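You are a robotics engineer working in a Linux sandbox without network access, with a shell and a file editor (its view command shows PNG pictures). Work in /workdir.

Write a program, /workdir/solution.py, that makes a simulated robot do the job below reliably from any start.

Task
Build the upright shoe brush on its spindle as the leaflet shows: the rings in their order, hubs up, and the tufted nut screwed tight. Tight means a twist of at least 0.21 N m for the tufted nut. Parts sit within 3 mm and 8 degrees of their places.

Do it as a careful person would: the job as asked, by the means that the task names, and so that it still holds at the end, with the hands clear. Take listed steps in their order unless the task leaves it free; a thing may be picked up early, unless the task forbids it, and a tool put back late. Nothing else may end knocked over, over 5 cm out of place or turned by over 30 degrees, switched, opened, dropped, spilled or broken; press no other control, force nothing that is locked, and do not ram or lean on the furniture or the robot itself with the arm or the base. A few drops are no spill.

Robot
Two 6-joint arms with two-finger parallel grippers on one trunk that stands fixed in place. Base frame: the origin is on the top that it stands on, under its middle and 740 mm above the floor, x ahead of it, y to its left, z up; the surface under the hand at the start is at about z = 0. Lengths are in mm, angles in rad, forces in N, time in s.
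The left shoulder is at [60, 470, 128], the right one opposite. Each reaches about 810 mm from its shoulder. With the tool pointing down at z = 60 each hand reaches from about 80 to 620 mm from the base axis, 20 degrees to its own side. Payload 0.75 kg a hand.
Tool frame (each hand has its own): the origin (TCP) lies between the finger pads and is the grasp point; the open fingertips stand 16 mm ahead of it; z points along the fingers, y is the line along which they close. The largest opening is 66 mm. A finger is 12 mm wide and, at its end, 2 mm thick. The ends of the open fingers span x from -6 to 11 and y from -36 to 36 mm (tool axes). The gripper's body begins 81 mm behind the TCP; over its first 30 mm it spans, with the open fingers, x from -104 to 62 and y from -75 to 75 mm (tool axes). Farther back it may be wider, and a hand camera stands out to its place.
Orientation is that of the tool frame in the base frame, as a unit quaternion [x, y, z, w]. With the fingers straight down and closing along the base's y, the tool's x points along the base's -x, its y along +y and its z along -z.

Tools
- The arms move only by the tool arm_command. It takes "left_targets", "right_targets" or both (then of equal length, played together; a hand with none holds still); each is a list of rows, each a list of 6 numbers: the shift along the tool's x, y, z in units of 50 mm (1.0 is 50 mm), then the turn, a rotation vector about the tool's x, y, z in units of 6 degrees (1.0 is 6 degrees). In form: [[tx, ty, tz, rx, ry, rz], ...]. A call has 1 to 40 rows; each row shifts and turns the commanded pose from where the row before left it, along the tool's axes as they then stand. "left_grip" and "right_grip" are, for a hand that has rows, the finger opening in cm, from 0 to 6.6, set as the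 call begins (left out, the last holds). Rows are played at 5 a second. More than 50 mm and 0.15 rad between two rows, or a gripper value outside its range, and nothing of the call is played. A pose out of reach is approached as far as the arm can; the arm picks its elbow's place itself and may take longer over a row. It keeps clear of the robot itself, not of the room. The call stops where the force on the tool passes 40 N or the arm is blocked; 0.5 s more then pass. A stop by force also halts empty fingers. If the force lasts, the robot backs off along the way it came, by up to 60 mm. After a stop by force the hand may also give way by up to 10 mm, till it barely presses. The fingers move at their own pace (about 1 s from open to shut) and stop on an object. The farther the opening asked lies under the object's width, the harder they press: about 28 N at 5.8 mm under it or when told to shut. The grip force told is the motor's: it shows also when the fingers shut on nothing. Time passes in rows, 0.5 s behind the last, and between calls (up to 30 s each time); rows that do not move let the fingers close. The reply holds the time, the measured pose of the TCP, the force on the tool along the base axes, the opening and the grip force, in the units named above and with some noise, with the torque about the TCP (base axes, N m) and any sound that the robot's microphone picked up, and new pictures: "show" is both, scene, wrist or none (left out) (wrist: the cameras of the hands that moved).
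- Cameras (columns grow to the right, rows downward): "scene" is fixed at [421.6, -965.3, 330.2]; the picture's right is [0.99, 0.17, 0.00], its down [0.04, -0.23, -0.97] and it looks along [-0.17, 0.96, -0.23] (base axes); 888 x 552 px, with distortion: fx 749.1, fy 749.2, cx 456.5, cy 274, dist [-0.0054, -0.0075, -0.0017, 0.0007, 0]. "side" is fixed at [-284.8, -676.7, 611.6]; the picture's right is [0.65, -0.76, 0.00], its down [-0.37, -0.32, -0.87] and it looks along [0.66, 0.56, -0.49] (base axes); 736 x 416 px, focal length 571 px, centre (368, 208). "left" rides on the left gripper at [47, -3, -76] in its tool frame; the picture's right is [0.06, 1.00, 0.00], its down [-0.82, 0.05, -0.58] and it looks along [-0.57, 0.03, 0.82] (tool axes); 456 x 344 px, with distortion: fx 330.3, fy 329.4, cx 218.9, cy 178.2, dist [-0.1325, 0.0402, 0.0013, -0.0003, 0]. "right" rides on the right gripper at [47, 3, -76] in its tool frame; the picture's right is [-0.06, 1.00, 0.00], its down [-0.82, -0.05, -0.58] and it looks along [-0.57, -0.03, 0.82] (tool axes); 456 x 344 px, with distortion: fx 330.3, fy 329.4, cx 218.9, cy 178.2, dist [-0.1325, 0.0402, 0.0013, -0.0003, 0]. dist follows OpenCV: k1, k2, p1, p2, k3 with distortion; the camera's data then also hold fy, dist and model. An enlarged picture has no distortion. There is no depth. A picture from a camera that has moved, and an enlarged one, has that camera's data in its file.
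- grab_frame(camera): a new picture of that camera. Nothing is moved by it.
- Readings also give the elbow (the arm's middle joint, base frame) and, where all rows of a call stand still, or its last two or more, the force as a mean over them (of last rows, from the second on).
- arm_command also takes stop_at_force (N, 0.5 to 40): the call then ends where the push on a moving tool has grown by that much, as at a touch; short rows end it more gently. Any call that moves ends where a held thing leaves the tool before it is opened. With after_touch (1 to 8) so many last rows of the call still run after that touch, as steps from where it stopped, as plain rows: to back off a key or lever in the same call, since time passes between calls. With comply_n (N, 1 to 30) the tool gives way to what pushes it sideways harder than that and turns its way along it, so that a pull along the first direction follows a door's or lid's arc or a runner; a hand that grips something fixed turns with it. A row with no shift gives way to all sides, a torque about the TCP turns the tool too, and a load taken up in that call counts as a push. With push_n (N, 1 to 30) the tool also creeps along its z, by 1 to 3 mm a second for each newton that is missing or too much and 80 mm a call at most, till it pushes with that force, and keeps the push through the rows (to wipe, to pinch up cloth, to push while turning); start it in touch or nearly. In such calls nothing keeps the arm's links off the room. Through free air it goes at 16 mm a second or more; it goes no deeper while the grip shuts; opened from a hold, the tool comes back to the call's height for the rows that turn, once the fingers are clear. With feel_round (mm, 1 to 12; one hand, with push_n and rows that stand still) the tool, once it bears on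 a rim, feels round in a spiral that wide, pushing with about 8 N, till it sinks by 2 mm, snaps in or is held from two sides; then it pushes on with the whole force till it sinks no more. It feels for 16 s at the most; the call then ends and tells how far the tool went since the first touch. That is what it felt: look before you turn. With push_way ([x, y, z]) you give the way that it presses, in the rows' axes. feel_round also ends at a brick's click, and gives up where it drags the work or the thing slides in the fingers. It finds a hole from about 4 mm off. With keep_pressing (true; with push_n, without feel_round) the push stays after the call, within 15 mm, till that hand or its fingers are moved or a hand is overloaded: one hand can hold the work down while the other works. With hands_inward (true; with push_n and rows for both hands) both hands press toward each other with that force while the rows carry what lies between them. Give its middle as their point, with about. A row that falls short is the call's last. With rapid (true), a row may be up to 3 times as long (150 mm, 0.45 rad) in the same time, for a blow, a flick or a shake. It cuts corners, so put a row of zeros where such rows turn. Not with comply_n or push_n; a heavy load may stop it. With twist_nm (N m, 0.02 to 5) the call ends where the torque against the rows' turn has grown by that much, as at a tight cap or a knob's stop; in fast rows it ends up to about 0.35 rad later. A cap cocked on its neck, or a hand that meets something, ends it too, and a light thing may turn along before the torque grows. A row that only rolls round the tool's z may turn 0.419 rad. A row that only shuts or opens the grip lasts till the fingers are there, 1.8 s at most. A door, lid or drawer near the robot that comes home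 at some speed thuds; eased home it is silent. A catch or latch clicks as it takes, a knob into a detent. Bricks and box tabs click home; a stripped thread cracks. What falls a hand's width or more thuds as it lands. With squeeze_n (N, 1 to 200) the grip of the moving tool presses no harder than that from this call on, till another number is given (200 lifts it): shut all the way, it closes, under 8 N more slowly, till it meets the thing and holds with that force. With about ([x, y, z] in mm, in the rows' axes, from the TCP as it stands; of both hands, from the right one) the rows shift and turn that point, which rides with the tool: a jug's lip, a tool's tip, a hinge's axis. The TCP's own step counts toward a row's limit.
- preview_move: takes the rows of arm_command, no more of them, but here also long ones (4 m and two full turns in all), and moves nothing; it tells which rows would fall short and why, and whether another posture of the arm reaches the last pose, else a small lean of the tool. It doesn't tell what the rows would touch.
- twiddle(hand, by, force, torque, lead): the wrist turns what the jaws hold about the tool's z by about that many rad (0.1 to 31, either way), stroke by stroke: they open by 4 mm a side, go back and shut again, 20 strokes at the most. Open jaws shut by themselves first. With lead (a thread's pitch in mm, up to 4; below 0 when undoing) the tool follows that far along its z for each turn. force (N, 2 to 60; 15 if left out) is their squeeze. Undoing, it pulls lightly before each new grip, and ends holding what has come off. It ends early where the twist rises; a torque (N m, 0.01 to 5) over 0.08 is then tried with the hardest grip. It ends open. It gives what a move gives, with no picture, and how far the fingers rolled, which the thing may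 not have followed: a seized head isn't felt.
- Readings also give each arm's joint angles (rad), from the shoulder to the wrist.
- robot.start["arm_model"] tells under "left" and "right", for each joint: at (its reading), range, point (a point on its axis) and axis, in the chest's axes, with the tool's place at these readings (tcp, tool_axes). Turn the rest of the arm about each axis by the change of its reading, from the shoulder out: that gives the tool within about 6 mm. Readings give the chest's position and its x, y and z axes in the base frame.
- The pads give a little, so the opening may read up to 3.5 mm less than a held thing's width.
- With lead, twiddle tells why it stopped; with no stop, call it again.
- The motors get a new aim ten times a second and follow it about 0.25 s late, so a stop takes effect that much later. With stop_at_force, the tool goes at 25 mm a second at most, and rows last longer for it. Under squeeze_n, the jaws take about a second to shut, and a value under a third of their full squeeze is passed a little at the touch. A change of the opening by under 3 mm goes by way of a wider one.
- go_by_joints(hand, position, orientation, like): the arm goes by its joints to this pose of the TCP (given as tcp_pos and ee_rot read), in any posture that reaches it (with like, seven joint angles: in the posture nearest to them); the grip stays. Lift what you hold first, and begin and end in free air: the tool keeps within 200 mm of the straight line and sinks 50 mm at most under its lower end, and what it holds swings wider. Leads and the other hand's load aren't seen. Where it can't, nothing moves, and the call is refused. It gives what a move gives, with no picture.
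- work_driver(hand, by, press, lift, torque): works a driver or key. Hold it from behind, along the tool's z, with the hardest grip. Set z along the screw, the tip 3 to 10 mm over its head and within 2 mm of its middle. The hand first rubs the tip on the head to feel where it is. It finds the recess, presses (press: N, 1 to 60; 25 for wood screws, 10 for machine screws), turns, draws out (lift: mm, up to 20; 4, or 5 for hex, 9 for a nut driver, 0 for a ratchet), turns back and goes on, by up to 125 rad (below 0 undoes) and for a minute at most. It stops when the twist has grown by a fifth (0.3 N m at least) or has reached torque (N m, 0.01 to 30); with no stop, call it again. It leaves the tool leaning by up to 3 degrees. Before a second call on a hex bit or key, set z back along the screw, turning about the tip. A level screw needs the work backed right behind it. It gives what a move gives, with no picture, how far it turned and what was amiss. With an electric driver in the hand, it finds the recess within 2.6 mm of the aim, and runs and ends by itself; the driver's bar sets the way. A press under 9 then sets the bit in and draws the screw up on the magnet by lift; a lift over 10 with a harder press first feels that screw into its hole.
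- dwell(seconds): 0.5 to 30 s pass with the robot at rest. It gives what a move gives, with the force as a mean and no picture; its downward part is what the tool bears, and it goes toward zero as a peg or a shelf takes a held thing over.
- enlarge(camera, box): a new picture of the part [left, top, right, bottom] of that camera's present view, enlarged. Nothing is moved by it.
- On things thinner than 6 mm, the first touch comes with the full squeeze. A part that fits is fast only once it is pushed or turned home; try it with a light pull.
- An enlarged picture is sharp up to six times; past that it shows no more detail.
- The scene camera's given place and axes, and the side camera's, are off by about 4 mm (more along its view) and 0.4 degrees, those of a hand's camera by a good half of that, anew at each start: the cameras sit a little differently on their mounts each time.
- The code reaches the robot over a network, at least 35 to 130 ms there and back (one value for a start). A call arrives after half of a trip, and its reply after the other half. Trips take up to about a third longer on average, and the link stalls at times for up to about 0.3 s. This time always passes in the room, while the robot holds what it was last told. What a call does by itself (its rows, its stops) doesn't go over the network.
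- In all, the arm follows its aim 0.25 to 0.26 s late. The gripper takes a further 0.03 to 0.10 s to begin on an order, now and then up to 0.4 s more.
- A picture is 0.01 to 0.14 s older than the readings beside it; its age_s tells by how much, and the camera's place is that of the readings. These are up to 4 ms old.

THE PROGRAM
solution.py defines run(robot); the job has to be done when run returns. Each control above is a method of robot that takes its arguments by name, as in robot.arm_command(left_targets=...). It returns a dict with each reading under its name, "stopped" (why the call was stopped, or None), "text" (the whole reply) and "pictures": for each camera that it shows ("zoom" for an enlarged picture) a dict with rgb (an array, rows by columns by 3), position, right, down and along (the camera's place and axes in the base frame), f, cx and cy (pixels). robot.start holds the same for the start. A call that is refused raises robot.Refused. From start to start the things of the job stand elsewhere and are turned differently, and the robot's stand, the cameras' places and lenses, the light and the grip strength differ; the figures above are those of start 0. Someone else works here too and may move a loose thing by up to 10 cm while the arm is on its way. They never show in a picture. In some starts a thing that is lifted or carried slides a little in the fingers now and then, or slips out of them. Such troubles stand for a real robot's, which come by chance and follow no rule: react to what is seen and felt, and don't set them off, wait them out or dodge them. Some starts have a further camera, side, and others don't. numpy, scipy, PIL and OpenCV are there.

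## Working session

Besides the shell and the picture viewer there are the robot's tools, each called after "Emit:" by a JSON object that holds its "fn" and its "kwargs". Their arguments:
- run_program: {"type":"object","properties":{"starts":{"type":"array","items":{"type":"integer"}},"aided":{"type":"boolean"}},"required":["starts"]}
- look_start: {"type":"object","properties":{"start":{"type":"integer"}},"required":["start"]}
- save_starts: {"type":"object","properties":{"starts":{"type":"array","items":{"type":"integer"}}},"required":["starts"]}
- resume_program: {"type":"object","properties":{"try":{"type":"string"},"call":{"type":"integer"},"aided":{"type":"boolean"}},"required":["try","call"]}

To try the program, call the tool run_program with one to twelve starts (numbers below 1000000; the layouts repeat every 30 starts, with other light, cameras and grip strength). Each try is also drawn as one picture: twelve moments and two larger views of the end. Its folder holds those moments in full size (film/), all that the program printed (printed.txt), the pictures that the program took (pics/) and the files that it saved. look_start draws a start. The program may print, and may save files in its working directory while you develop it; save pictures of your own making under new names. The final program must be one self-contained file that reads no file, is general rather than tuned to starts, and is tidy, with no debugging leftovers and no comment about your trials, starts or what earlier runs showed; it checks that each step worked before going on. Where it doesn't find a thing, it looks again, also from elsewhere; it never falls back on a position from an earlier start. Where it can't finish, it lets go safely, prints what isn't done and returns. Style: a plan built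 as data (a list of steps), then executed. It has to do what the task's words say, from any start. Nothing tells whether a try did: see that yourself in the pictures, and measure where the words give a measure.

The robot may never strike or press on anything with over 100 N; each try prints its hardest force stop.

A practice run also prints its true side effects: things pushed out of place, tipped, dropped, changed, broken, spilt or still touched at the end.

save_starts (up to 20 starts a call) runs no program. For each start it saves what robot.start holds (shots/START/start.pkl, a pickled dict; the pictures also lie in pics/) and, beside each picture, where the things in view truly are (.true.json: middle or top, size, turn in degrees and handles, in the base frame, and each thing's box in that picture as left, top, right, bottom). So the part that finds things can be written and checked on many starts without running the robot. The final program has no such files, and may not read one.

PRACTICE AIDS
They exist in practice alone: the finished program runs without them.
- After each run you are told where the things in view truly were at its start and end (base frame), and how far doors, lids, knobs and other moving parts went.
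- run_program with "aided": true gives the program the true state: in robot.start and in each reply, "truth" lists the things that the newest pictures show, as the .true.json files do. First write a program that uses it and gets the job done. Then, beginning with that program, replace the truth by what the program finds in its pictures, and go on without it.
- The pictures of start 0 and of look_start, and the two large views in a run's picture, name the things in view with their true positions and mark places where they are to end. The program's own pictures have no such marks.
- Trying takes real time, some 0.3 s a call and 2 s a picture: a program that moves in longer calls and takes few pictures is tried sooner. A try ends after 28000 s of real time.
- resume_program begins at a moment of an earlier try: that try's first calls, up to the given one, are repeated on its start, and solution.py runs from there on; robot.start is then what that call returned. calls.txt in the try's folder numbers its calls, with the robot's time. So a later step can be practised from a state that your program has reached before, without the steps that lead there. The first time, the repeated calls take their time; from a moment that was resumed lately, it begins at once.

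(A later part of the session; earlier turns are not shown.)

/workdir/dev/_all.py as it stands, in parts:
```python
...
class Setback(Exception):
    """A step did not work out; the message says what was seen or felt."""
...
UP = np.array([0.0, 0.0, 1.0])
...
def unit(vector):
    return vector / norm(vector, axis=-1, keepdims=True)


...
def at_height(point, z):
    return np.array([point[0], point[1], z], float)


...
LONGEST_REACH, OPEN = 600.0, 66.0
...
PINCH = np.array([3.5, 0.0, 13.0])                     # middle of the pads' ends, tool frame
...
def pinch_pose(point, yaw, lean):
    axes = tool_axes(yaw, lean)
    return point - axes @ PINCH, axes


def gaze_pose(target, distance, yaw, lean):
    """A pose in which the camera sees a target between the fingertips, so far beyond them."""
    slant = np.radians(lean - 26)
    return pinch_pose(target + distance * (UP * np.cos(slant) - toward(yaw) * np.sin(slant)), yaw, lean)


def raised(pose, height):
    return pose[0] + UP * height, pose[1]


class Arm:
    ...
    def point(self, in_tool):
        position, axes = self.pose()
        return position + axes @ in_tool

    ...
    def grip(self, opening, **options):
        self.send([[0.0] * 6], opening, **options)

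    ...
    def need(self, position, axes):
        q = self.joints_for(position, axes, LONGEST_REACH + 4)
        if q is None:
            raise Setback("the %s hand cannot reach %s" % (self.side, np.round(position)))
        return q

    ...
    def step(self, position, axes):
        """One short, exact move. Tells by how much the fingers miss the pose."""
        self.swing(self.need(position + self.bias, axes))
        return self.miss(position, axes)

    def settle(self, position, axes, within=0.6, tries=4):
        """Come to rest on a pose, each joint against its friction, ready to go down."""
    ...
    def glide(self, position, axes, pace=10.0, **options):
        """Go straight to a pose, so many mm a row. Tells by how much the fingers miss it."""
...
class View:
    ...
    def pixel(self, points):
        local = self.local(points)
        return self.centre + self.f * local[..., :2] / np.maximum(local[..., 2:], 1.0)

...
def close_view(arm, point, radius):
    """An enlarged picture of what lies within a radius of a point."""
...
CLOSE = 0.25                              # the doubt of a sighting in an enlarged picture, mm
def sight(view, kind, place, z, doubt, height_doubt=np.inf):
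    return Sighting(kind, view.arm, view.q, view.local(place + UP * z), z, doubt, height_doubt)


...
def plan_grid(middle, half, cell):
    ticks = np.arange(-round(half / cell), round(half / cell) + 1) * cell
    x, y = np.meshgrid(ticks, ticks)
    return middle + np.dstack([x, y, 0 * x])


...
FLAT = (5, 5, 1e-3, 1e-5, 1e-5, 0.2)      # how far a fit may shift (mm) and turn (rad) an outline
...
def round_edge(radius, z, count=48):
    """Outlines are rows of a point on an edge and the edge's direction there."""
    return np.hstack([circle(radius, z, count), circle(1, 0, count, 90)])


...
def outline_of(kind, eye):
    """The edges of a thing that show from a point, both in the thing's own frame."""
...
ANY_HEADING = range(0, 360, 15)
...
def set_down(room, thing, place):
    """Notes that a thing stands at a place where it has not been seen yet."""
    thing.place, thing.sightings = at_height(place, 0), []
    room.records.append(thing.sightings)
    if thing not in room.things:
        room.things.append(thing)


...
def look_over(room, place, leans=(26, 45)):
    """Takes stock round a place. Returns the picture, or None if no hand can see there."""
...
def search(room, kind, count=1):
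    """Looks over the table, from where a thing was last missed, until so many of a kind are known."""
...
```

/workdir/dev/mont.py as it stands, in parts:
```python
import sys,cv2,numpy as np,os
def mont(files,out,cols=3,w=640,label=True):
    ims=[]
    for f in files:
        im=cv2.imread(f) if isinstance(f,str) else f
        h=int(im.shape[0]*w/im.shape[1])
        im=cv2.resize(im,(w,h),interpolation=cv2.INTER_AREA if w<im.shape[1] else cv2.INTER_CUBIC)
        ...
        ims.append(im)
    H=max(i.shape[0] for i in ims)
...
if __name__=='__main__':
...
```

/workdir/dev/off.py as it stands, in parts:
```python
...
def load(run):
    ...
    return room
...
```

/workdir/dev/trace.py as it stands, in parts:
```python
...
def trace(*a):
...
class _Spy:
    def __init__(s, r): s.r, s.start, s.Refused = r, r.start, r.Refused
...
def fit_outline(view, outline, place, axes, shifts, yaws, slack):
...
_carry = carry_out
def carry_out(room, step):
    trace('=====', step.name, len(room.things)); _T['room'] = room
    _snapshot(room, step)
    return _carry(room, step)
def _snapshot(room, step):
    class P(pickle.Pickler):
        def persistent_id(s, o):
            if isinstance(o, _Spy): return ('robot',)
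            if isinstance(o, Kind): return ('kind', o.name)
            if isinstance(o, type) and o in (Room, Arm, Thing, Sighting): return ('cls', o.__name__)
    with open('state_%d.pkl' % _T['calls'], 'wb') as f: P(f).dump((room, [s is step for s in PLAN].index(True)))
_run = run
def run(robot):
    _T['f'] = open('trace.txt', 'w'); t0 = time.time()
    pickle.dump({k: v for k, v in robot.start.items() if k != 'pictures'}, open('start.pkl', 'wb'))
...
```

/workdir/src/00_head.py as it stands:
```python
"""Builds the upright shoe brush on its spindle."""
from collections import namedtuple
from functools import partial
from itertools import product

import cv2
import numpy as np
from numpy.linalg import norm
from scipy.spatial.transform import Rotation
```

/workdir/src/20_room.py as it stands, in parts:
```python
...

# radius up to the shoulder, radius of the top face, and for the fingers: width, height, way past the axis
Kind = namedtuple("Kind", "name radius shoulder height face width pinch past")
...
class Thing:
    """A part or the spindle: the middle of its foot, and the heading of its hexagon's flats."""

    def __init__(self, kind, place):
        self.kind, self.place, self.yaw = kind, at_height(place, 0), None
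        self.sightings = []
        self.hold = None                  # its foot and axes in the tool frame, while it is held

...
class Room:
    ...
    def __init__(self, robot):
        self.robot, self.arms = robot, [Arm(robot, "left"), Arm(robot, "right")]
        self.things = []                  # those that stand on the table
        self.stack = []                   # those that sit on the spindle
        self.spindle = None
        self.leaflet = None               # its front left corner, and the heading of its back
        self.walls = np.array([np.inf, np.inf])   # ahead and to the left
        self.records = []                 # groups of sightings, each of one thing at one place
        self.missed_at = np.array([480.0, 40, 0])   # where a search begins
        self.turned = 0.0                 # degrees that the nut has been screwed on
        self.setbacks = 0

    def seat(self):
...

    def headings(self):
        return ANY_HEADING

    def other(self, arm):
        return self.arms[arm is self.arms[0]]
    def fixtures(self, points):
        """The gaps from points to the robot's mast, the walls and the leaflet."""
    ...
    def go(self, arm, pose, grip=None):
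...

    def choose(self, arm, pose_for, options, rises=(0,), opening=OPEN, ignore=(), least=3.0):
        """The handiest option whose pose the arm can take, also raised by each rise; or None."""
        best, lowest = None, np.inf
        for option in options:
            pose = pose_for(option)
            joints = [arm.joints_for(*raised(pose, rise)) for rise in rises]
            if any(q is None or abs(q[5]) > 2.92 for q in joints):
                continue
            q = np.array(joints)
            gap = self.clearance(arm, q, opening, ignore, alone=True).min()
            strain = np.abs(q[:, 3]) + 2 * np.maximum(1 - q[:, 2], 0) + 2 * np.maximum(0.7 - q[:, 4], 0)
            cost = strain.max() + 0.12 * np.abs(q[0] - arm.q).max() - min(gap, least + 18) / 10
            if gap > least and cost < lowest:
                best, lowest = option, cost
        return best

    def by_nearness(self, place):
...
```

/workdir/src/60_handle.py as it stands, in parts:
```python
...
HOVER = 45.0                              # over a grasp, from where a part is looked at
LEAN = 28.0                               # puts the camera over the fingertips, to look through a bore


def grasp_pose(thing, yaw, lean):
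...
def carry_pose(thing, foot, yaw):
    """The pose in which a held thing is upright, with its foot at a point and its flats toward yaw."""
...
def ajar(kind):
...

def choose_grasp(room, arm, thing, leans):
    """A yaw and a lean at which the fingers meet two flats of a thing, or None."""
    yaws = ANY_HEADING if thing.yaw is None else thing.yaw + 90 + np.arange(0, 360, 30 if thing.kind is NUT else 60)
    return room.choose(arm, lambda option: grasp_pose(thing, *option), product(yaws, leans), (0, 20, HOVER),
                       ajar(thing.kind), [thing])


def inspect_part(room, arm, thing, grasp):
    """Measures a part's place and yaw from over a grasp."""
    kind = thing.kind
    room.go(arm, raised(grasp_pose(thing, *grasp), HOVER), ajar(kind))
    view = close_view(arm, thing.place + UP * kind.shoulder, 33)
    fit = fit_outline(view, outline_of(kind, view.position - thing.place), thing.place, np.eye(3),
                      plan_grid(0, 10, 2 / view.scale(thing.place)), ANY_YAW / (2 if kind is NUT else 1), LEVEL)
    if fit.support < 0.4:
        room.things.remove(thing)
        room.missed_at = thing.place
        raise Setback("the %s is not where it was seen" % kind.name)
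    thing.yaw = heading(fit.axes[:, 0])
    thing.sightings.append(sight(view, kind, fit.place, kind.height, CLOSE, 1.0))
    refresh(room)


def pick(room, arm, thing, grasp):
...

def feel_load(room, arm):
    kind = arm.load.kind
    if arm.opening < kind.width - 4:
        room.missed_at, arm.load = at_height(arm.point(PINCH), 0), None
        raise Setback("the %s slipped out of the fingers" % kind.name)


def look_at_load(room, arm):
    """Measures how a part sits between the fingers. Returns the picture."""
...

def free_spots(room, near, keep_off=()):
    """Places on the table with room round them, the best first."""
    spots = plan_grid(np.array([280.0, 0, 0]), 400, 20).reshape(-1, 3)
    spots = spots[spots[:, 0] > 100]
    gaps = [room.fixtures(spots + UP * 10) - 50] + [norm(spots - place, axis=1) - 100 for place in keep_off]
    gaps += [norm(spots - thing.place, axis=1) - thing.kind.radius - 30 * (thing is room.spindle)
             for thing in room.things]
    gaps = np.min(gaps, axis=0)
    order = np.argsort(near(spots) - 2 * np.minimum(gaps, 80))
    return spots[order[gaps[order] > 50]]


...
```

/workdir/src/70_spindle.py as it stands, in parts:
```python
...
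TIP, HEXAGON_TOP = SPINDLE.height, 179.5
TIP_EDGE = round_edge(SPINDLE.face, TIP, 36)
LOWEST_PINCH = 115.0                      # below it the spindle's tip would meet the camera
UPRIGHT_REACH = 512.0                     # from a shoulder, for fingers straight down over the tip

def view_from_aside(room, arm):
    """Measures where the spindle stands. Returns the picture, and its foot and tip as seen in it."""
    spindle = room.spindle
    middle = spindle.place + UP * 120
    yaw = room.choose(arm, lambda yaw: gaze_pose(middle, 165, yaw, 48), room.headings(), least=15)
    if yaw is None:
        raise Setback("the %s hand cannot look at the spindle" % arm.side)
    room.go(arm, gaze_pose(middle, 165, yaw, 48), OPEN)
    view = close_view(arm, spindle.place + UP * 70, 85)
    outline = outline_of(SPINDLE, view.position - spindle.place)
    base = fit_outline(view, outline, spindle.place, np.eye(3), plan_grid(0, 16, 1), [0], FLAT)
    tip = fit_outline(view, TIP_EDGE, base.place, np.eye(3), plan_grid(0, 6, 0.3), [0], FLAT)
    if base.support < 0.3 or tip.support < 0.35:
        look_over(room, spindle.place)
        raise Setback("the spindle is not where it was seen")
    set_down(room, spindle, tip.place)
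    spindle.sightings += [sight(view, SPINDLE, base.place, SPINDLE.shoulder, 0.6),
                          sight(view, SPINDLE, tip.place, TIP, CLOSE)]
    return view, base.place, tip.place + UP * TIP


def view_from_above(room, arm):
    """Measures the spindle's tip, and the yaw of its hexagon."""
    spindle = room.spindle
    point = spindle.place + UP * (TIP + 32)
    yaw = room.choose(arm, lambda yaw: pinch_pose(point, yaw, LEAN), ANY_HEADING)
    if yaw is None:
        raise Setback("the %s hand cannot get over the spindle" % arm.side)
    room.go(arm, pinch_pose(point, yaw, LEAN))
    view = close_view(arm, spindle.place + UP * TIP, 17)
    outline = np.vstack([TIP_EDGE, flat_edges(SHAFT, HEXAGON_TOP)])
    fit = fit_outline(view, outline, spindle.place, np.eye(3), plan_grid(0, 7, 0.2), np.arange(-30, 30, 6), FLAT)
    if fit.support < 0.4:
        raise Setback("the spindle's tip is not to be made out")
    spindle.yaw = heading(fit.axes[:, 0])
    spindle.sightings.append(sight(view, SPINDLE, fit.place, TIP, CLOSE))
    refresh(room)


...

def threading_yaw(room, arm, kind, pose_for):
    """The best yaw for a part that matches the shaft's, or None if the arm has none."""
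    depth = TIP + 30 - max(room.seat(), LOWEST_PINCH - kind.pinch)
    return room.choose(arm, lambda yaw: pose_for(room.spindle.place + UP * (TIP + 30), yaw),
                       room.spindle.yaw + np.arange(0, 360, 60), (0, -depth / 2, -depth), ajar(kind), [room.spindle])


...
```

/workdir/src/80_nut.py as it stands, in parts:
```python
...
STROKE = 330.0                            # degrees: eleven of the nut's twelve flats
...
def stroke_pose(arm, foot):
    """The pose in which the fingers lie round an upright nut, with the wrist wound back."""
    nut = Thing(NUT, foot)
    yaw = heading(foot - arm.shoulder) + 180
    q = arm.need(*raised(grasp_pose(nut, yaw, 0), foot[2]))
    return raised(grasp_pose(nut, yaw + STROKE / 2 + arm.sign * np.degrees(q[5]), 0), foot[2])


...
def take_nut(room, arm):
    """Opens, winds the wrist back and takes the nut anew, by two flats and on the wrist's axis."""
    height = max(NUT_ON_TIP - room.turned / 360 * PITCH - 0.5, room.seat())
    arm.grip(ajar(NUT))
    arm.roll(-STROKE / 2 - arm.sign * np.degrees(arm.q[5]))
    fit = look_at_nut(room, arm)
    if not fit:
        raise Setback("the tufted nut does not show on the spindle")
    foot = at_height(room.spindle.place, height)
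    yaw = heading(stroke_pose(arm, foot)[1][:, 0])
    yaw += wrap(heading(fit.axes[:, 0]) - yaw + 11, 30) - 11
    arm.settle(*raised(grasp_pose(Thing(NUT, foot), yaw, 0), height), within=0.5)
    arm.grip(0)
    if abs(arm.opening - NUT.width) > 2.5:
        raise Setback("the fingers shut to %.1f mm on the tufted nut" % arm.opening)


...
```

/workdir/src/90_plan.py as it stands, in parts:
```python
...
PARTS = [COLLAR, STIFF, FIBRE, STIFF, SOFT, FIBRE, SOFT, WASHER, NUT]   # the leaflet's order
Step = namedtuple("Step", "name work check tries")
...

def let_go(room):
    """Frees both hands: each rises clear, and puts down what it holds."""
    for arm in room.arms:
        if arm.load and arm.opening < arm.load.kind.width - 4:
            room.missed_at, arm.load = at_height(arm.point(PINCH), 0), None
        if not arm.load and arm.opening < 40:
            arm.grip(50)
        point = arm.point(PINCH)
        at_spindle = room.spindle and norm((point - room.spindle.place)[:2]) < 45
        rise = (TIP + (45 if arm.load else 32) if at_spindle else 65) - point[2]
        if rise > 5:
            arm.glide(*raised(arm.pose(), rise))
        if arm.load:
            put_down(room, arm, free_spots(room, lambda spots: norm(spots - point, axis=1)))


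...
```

```bash
cd /workdir && python dev/mont.py view/a.png 3 520 runs/023_start2/f007* runs/023_start2/f008* runs/023_start6/f045* runs/023_start13/f015* runs/023_start2/f013* runs/023_start2/f006*; sed -n 95,122p runs/023_start4/trace.txt | cut -c1-160
```

```text
 136.1 #108         truth 1:((175,-62,54),-105,0)
 136.1 #109     fit look_at_load f016 sup 0.82 d [-0.    0.01  0.04] turn [-0.   -0.   -0.02] at [178.3 -59.8  47.1]
 137.8 #110         truth 1:((175,-63,10),-105,0)
 137.8 #110     glide [178.7 -60.8  10.7] miss [-1.5 -0.7 -0.8] F [0.6 2.4 3.4] w 36.40
 138.8 #111         truth 1:((176,-63,7),-105,0)
 138.8 #111     glide [179.  -60.9   7.5] miss [-1.2 -0.8  2. ] F [-0.7  0.2  8.9] w 36.40
 139.7 #112     grip 55.50 w 55.10 N 0.10 tw -0.08 [178.5 -60.6   5.5]
 141.3 #113     glide [178.9 -60.3  53.3] miss [-1.3 -0.2  0.8] F [-0.3  0.6 -5.2] w 55.10
 141.3 #113 >move_part  <drive collar [178.3 -60.6]> left
 141.3 #113   >look_over  [ 120. -140.    0.]
 143.3 #115   >pick  right <drive collar [178.3 -60.6]> (105 0)
 143.3 #115     >inspect_part  right <drive collar [178.3 -60.6]> (105 0)
 145.5 #116           truth 1:((118,-65,7),-101,0)
 145.5 #117       fit inspect_part f017 sup 0.07 d [ 2.6 -3.3 -0.6] turn [ 0.  -0.  16.5] at [180.9 -63.9  -0.6]
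 145.5 #117       !SETBACK the drive collar is not where it was seen
 145.5 #117 >let_go 
 146.7 #118       truth 1:((88,-67,7),-99,0)
 146.7 #118   glide [181.2 -61.7  65.9] miss [ 1.1 -1.   0.9] F [-0.2  0.7 -5.4] w 56.20
 146.7 #118 >view_from_aside  left
 152.3 #121   fit view_from_aside f018 sup 0.57 d [ 0.14  0.29 -0.  ] turn [0.   0.   0.14] at [313.   55.6  -0. ]
 152.3 #121   fit view_from_aside f018 sup 0.99 d [-0.28 -0.18  0.  ] turn [-0.   -0.   -0.08] at [312.8  55.4   0. ]
 152.3 #121 fit is_seated f018 sup 0.22 d [-1.1  1.4 -2. ] turn [ 0.   -0.   -0.02] at [311.9  56.9  24. ]
 152.3 #121 seat drive collar 0.22 -8.00
 152.3 #121 >look_over  [178.3 -60.6   0. ] (26)
 157.7 #124 >inspect_part  left <drive collar [ 91.  -65.2]> (180 28.00)
 166.6 #127   fit inspect_part f019 sup 0.98 d [ 2.3  0.3 -0.4] turn [-0.   0.  21.8] at [ 93.3 -64.9  -0.4]
 166.6 #127 >pick  left <drive collar [ 90.8 -65.1]> (171.83 28.00)
 166.6 #127   >inspect_part  left <drive collar [ 90.8 -65.1]> (171.83 28.00)
```

View /workdir/view/a.png

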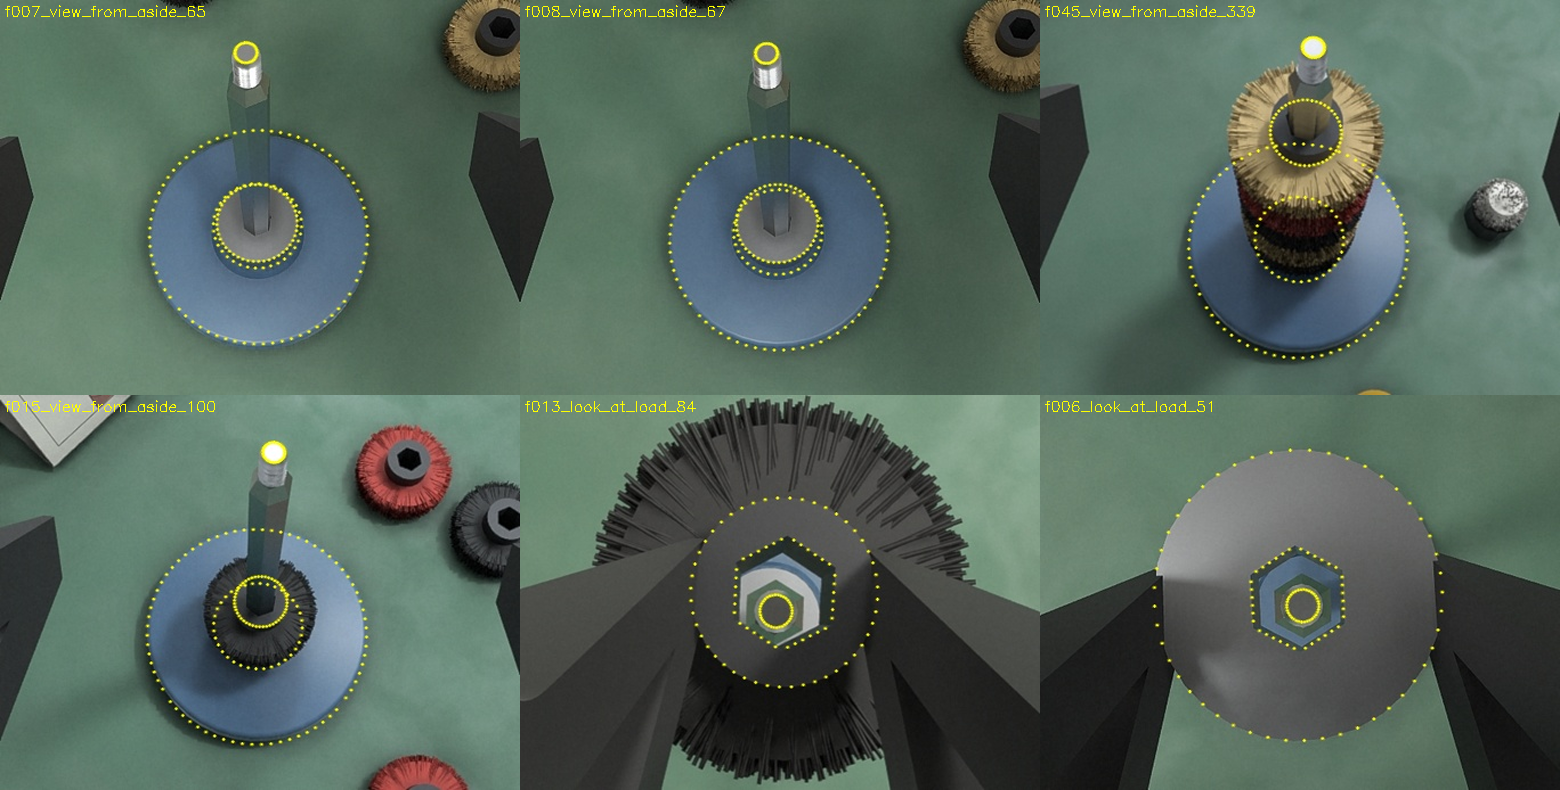

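```bash
cd /workdir && python - <<'E'
def sub(p,*pairs):
    s=open(p).read()
    for a,b in zip(pairs[::2],pairs[1::2]):
        assert a in s,(p,a)
        s=s.replace(a,b)
    open(p,'w').write(s)
def between(p,a,b,new):
    s=open(p).read();i=s.index(a);j=s.index(b,i) if b else len(s);open(p,'w').write(s[:i]+new+s[j:])
open('dev/ed.py','w').write('''def sub(p,*pairs):
    p='/workdir/'+p;s=open(p).read()
    for a,b in zip(pairs[::2],pairs[1::2]):
        assert a in s,(p,a)
        s=s.replace(a,b)
    open(p,'w').write(s)
def between(p,a,b,new):
    p='/workdir/'+p;s=open(p).read();i=s.index(a);j=s.index(b,i) if b else len(s);open(p,'w').write(s[:i]+new+s[j:])
''')
between('src/20_room.py','# radius up to','SEAT = ','''# A kind has its radius up to its shoulder, and a flat face on top. The rest tells how it is taken:
# the width, the height of the pads, how far they go past its axis, and the lean of the hand.
Kind = namedtuple("Kind", "name radius shoulder height face width pinch past lean")
SPINDLE = Kind("spindle", 58.0, 14.0, 199.0, 3.0, 12.0, 62.0, 5.0, 48)
COLLAR = Kind("drive collar", 20.0, 14.0, 14.0, 20.0, 36.0, 9.0, 0.0, 42)
STIFF = Kind("stiff ring", 27.0, 13.0, 23.0, 12.0, 21.5, 20.0, 0.0, 28)
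FIBRE = STIFF._replace(name="fibre ring")
SOFT = STIFF._replace(name="soft ring")
WASHER = Kind("clamp washer", 16.0, 11.0, 11.0, 16.0, 29.0, 8.0, 0.0, 28)
NUT = Kind("tufted nut", 15.0, 21.0, 29.2, 9.05, 28.3, 7.0, 3.0, 0)
''')
sub('src/20_room.py','''        self.setbacks = 0
''','''        self.lost = False                 # a part has slipped out, and may have fallen on the shaft
        self.let_down = False             # a part was let go on the shaft, and is not checked yet
''','''    def headings(self):
        return ANY_HEADING

''','',"abs(q[5]) > 2.92","abs(q[5]) > 2.85")
sub('src/60_handle.py','''LEAN = 28.0                               # puts the camera over the fingertips, to look through a bore
''','''OVERHEAD = 28                             # the lean that puts the camera over the fingertips
''','''        room.missed_at, arm.load = at_height(arm.point(PINCH), 0), None
''','''        room.missed_at, room.lost, arm.load = at_height(arm.point(PINCH), 0), True, None
''','def choose_grasp(room, arm, thing, leans):','def choose_grasp(room, arm, thing, *leans):',
'''    return room.choose(arm, lambda option: grasp_pose(thing, *option), product(yaws, leans), (0, 20, HOVER),
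                       ajar(thing.kind), [thing])
''','''    for lean in leans:
        yaw = room.choose(arm, lambda yaw: grasp_pose(thing, yaw, lean), yaws, (0, 20, HOVER), ajar(thing.kind), [thing])
        if yaw is not None:
            return yaw, lean
    return None
''','"""A yaw and a lean at which','"""A yaw and the first of the leans at which')
between('src/60_handle.py','def free_spots',None,'''def free_spots(room, kind, near, takers, keep_off=()):
    """Some roomy spots, the best first, at which each taker (an arm and a lean) can get at a part."""
    spots = plan_grid(np.array([360.0, 0, 0]), 400, 20).reshape(-1, 3)
    gaps = [room.fixtures(spots + UP * 10) - 30, spots[:, 0]]
    gaps += [norm(spots - place, axis=1) - 100 for place in keep_off]
    gaps += [norm(spots - thing.place, axis=1) - thing.kind.radius - 20 * (thing is room.spindle)
             for thing in room.things]
    gaps = np.min(gaps, axis=0)
    stretch = sum(np.maximum(np.abs(norm((spots - arm.shoulder)[:, :2], axis=1) - 400 - lean) - 110 - lean, 0)
                  for arm, lean in takers)
    order = np.argsort(stretch + 0.1 * norm(spots - near, axis=1) - 2 * np.minimum(gaps, 80))

    def suits(spot):
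        return all(choose_grasp(room, arm, Thing(kind, spot + unit(spot - arm.shoulder) * 10, yaw), lean)
                   for (arm, lean), yaw in product(takers, (0, 20, 40)))

    return list(islice(filter(suits, spots[order[gaps[order] > 42]][:150]), 6))


def put_down(room, arm, spots):
    """Stands the held part on the first of these spots that proves free."""
    thing = arm.load
    for spot in spots:
        yaw = room.choose(arm, partial(carry_pose, thing, spot), ANY_HEADING, (0, HOVER), ajar(thing.kind))
        if yaw is None:
            continue
        room.go(arm, raised(carry_pose(thing, spot, yaw), HOVER))
        look_at_load(room, arm)
        pose = carry_pose(thing, spot, yaw)
        if arm.glide(*raised(pose, 4))[2] < 5:
            arm.glide(*raised(pose, -1.5), pace=3)
            feel_load(room, arm)
            set_down(room, thing, arm.point(thing.hold[0]))
            thing.yaw, arm.load = yaw, None
            arm.grip(ajar(thing.kind))
        arm.glide(*raised(pose, HOVER))
        if not arm.load:
            return
    raise Setback("there is no room to put the %s down" % thing.kind.name)


def move_part(room, thing, receiver, keep_off=()):
    """Moves a part to a free spot at which an arm can take it."""
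    kind, leans = thing.kind, (OVERHEAD, 40, 14, 0)
    for arm in room.by_nearness(thing.place):
        grasp = choose_grasp(room, arm, thing, *leans)
        if grasp and thing.yaw is None:
            inspect_part(room, arm, thing, grasp)
            grasp = choose_grasp(room, arm, thing, *leans)
        if grasp:
            spots = partial(free_spots, room, kind, thing.place, [(arm, grasp[1]), (receiver, kind.lean)], keep_off)
            for spot in spots()[:1]:
                look_over(room, spot)
                pick(room, arm, thing, grasp)
                return put_down(room, arm, spots())
    raise Setback("no hand can pass the %s on" % kind.name)


def fetch(room, kind, arms):
    """Takes a part into one of these hands, by way of the other hand if need be. Returns the arm."""
    thing = search(room, kind)[0]
    for _ in range(3):
        for arm in (arm for arm in room.by_nearness(thing.place) if arm in arms):
            grasp = choose_grasp(room, arm, thing, kind.lean)
            if grasp and thing.yaw is None:
                inspect_part(room, arm, thing, grasp)
                grasp = choose_grasp(room, arm, thing, kind.lean)
            if grasp:
                pick(room, arm, thing, grasp)
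                return arm
        move_part(room, thing, arms[0])
    raise Setback("the %s cannot be brought to the spindle" % kind.name)
''')
sub('src/60_handle.py','''    if fit.support < 0.4:
        room.things.remove(thing)
''','''    if fit.support < 0.4 or thing not in room.things:
        room.things = [other for other in room.things if other is not thing]
''')
sub('src/20_room.py','''    def __init__(self, kind, place):
        self.kind, self.place, self.yaw = kind, at_height(place, 0), None''','''    def __init__(self, kind, place, yaw=None):
        self.kind, self.place, self.yaw = kind, place, yaw''')
sub('src/00_head.py','import product','import islice, product')
between('src/70_spindle.py','def view_from_aside','def view_from_above','''def view_from_aside(room, arm):
    """Measures where the spindle stands, and returns the picture."""
    spindle = room.spindle
    middle = spindle.place + UP * 120
    fresh = [yaw for yaw in ANY_HEADING if norm(gaze_pose(middle, 165, yaw, 48)[0] - arm.pose()[0]) > 40]
    yaw = room.choose(arm, lambda yaw: gaze_pose(middle, 165, yaw, 48), fresh, least=15)
    if yaw is None:
        raise Setback("the %s hand cannot look at the spindle" % arm.side)
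    room.go(arm, gaze_pose(middle, 165, yaw, 48), OPEN)
    view = close_view(arm, spindle.place + UP * 75, 80)
    outline = outline_of(SPINDLE, view.position - spindle.place)
    base = fit_outline(view, outline, spindle.place, np.eye(3), plan_grid(0, 16, 1), [0], FLAT)
    tip = fit_outline(view, TIP_EDGE, base.place, np.eye(3), plan_grid(0, 6, 0.3), [0], FLAT)
    if base.support < 0.2 or tip.support < 0.45:
        look_over(room, spindle.place)
        raise Setback("the spindle is not where it was seen")
    set_down(room, spindle, tip.place)
    spindle.sightings += [sight(view, SPINDLE, base.place, SPINDLE.shoulder, 0.6 if base.support > 0.7 else 3),
                          sight(view, SPINDLE, tip.place, TIP, CLOSE)]
    return view


''')
sub('src/70_spindle.py','yaw, LEAN), ANY','yaw, OVERHEAD), ANY','pinch_pose(point, yaw, LEAN)','pinch_pose(point, yaw, OVERHEAD)',
"# below it the spindle's tip would meet the camera","# below it the spindle's tip would meet an overhead camera")
between('src/70_spindle.py','def threading_yaw',None,'''def lowest_foot(room, kind):
    """How far down the shaft the hand can take a part."""
    return max(room.seat() + 0.5, 0 if kind.lean > 40 else LOWEST_PINCH - kind.pinch)


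def threading_yaw(room, arm, kind, pose_for):
    """The best yaw for a part that matches the shaft's, or None if the arm has none."""
    depth = TIP + 30 - lowest_foot(room, kind)
    return room.choose(arm, partial(pose_for, room.spindle.place + UP * (TIP + 30)),
                       room.spindle.yaw + np.arange(0, 360, 60), (0, -depth / 2, -depth), ajar(kind), [room.spindle])


def find_tip(room, view):
    """Where the spindle stands, by its tip in a picture that also shows the held part."""
    fit = fit_outline(view, TIP_EDGE, room.spindle.place, np.eye(3), plan_grid(0, 5, 0.15), [0], FLAT)
    if fit.support < 0.45:
        raise Setback("the spindle's tip does not show under the %s" % view.arm.load.kind.name)
    return fit.place


def let_down(room, arm):
    """Takes the held part over the tip, sights the tip through its bore and lets it down the shaft."""
    thing, kind, place = arm.load, arm.load.kind, room.spindle.place
    yaw = threading_yaw(room, arm, kind, partial(carry_pose, thing))
    if yaw is None:
        raise Setback("the %s cannot be turned to match the shaft" % kind.name)

    def pose(z, twist=0):
        return carry_pose(thing, place + UP * z, yaw + twist)

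    def held_up(z, twist=0):
        miss = arm.step(*pose(z, twist))
        feel_load(room, arm)
        return miss[2] > 6

    room.go(arm, pose(TIP + 30))
    feel_load(room, arm)
    slant = arm.point(arm.eye) - arm.point(thing.hold[0]) - UP * kind.height / 2
    place = place + at_height(slant, 0) * (20 + kind.height / 2) / slant[2]
    arm.settle(*pose(TIP + 20), within=1.2, tries=2)
    place = find_tip(room, look_at_load(room, arm))
    arm.settle(*pose(TIP + 8))
    if held_up(TIP - 10):
        raise Setback("the %s caught on the spindle's tip" % kind.name)
    entered, low = max(HEXAGON_TOP - 9, room.seat() - 2), lowest_foot(room, kind)
    if all(held_up(entered, twist) for twist in (0, 4, -4, 8, -8)):
        raise Setback("the %s does not go onto the hexagon" % kind.name)
    for z in np.linspace(entered, low, int(np.ceil((entered - low) / 18)) + 1)[1:]:
        if held_up(z):
            raise Setback("the %s sticks on the shaft" % kind.name)
    arm.load, room.let_down = None, True
    arm.grip(ajar(kind))
    arm.glide(*pose(TIP + 32 - kind.pinch), pace=15)


def is_seated(room, kind):
    """Looks whether a part of this kind lies on top of the stack."""
    view = view_from_aside(room, room.by_nearness(room.spindle.place)[0])
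    seat, top = room.spindle.place + UP * room.seat(), UP * kind.height
    leeway = 1.5 + 0.035 * (TIP - room.seat() - kind.height)
    shifts = [plan_grid(UP * z, leeway / 4, 0.3) for z in np.arange(-8, 8.1, 0.5)]
    fit = fit_outline(view, round_edge(kind.face, kind.height), seat, np.eye(3), shifts, [0], FLAT)
    heights = np.arange(-12, 12, 0.1)
    height = heights[norm(view.pixel(seat + top + UP * heights[:, None]) - view.pixel(fit.place + top), axis=1).argmin()]
    trace("seat", kind.name, fit.support, height)
    if fit.support < 0.38 or abs(height) > leeway:
        return False
    room.spindle.sightings.insert(0, sight(view, SPINDLE, fit.place - UP * room.seat(), room.seat() + kind.height, 0.4))
    return True


def put_on(room, kind):
    """Gets a part onto the stack, and sees that it is there."""
    if not room.let_down and not (room.lost and is_seated(room, kind)):
        room.lost = False
        arms = [arm for arm in room.by_nearness(room.spindle.place) if threading_yaw(
            room, arm, kind, lambda foot, yaw: pinch_pose(foot + UP * (kind.pinch + 12), yaw + 90, kind.lean)) is not None]
        if not arms:
            raise Setback("no hand reaches over the spindle")
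        let_down(room, fetch(room, kind, arms))
    if not is_seated(room, kind):
        raise Setback("the %s does not show in its place" % kind.name)
    if kind is not WASHER:
        view_from_above(room, room.by_nearness(room.spindle.place)[0])
    room.stack.append(kind)
    room.lost = room.let_down = False
''')
sub('src/80_nut.py','''    q = arm.need(*raised(grasp_pose(nut, yaw, 0), foot[2]))
    return raised(grasp_pose(nut, yaw + STROKE / 2 + arm.sign * np.degrees(q[5]), 0), foot[2])''','''    q = arm.need(*grasp_pose(nut, yaw, 0))
    return grasp_pose(nut, yaw + STROKE / 2 + arm.sign * np.degrees(q[5]), 0)''','arm.settle(*raised(grasp_pose(Thing(NUT, foot), yaw, 0), height), within=0.5)','arm.settle(*grasp_pose(Thing(NUT, foot), yaw, 0), within=0.5)')
between('src/90_plan.py','Step = ','def let_go','''Step = namedtuple("Step", "name work tries")
PLAN = [Step("find the parts", survey, 2),
        Step("make the spindle ready", ready_spindle, 4),
        *(Step("put on the " + kind.name, partial(put_on, kind=kind), 6) for kind in PARTS[:-1]),
        Step("start the tufted nut", start_nut, 6),
        Step("screw the tufted nut tight", tighten_nut, 1)]


''')
between('src/90_plan.py','def carry_out','def run','''def carry_out(room, step):
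    """Tries a step until it has worked. Each step checks its own result and raises Setback if need be."""
    for attempt in range(step.tries):
        try:
            if attempt:
                let_go(room)
            step.work(room)
            return True
        except (Setback, room.robot.Refused) as setback:
            print("%s: %s" % (step.name, setback))
    return False


''')
sub('src/90_plan.py','''            room.missed_at, arm.load = at_height(arm.point(PINCH), 0), None
''','''            room.missed_at, room.lost, arm.load = at_height(arm.point(PINCH), 0), True, None
''','''            put_down(room, arm, free_spots(room, lambda spots: norm(spots - point, axis=1)))
''','''            feel_load(room, arm)
            put_down(room, arm, free_spots(room, arm.load.kind, point, [(arm, arm.load.kind.lean)]))
''')
E
dev/build.sh dev/trace.py
```

```text
1499 solution.py
```

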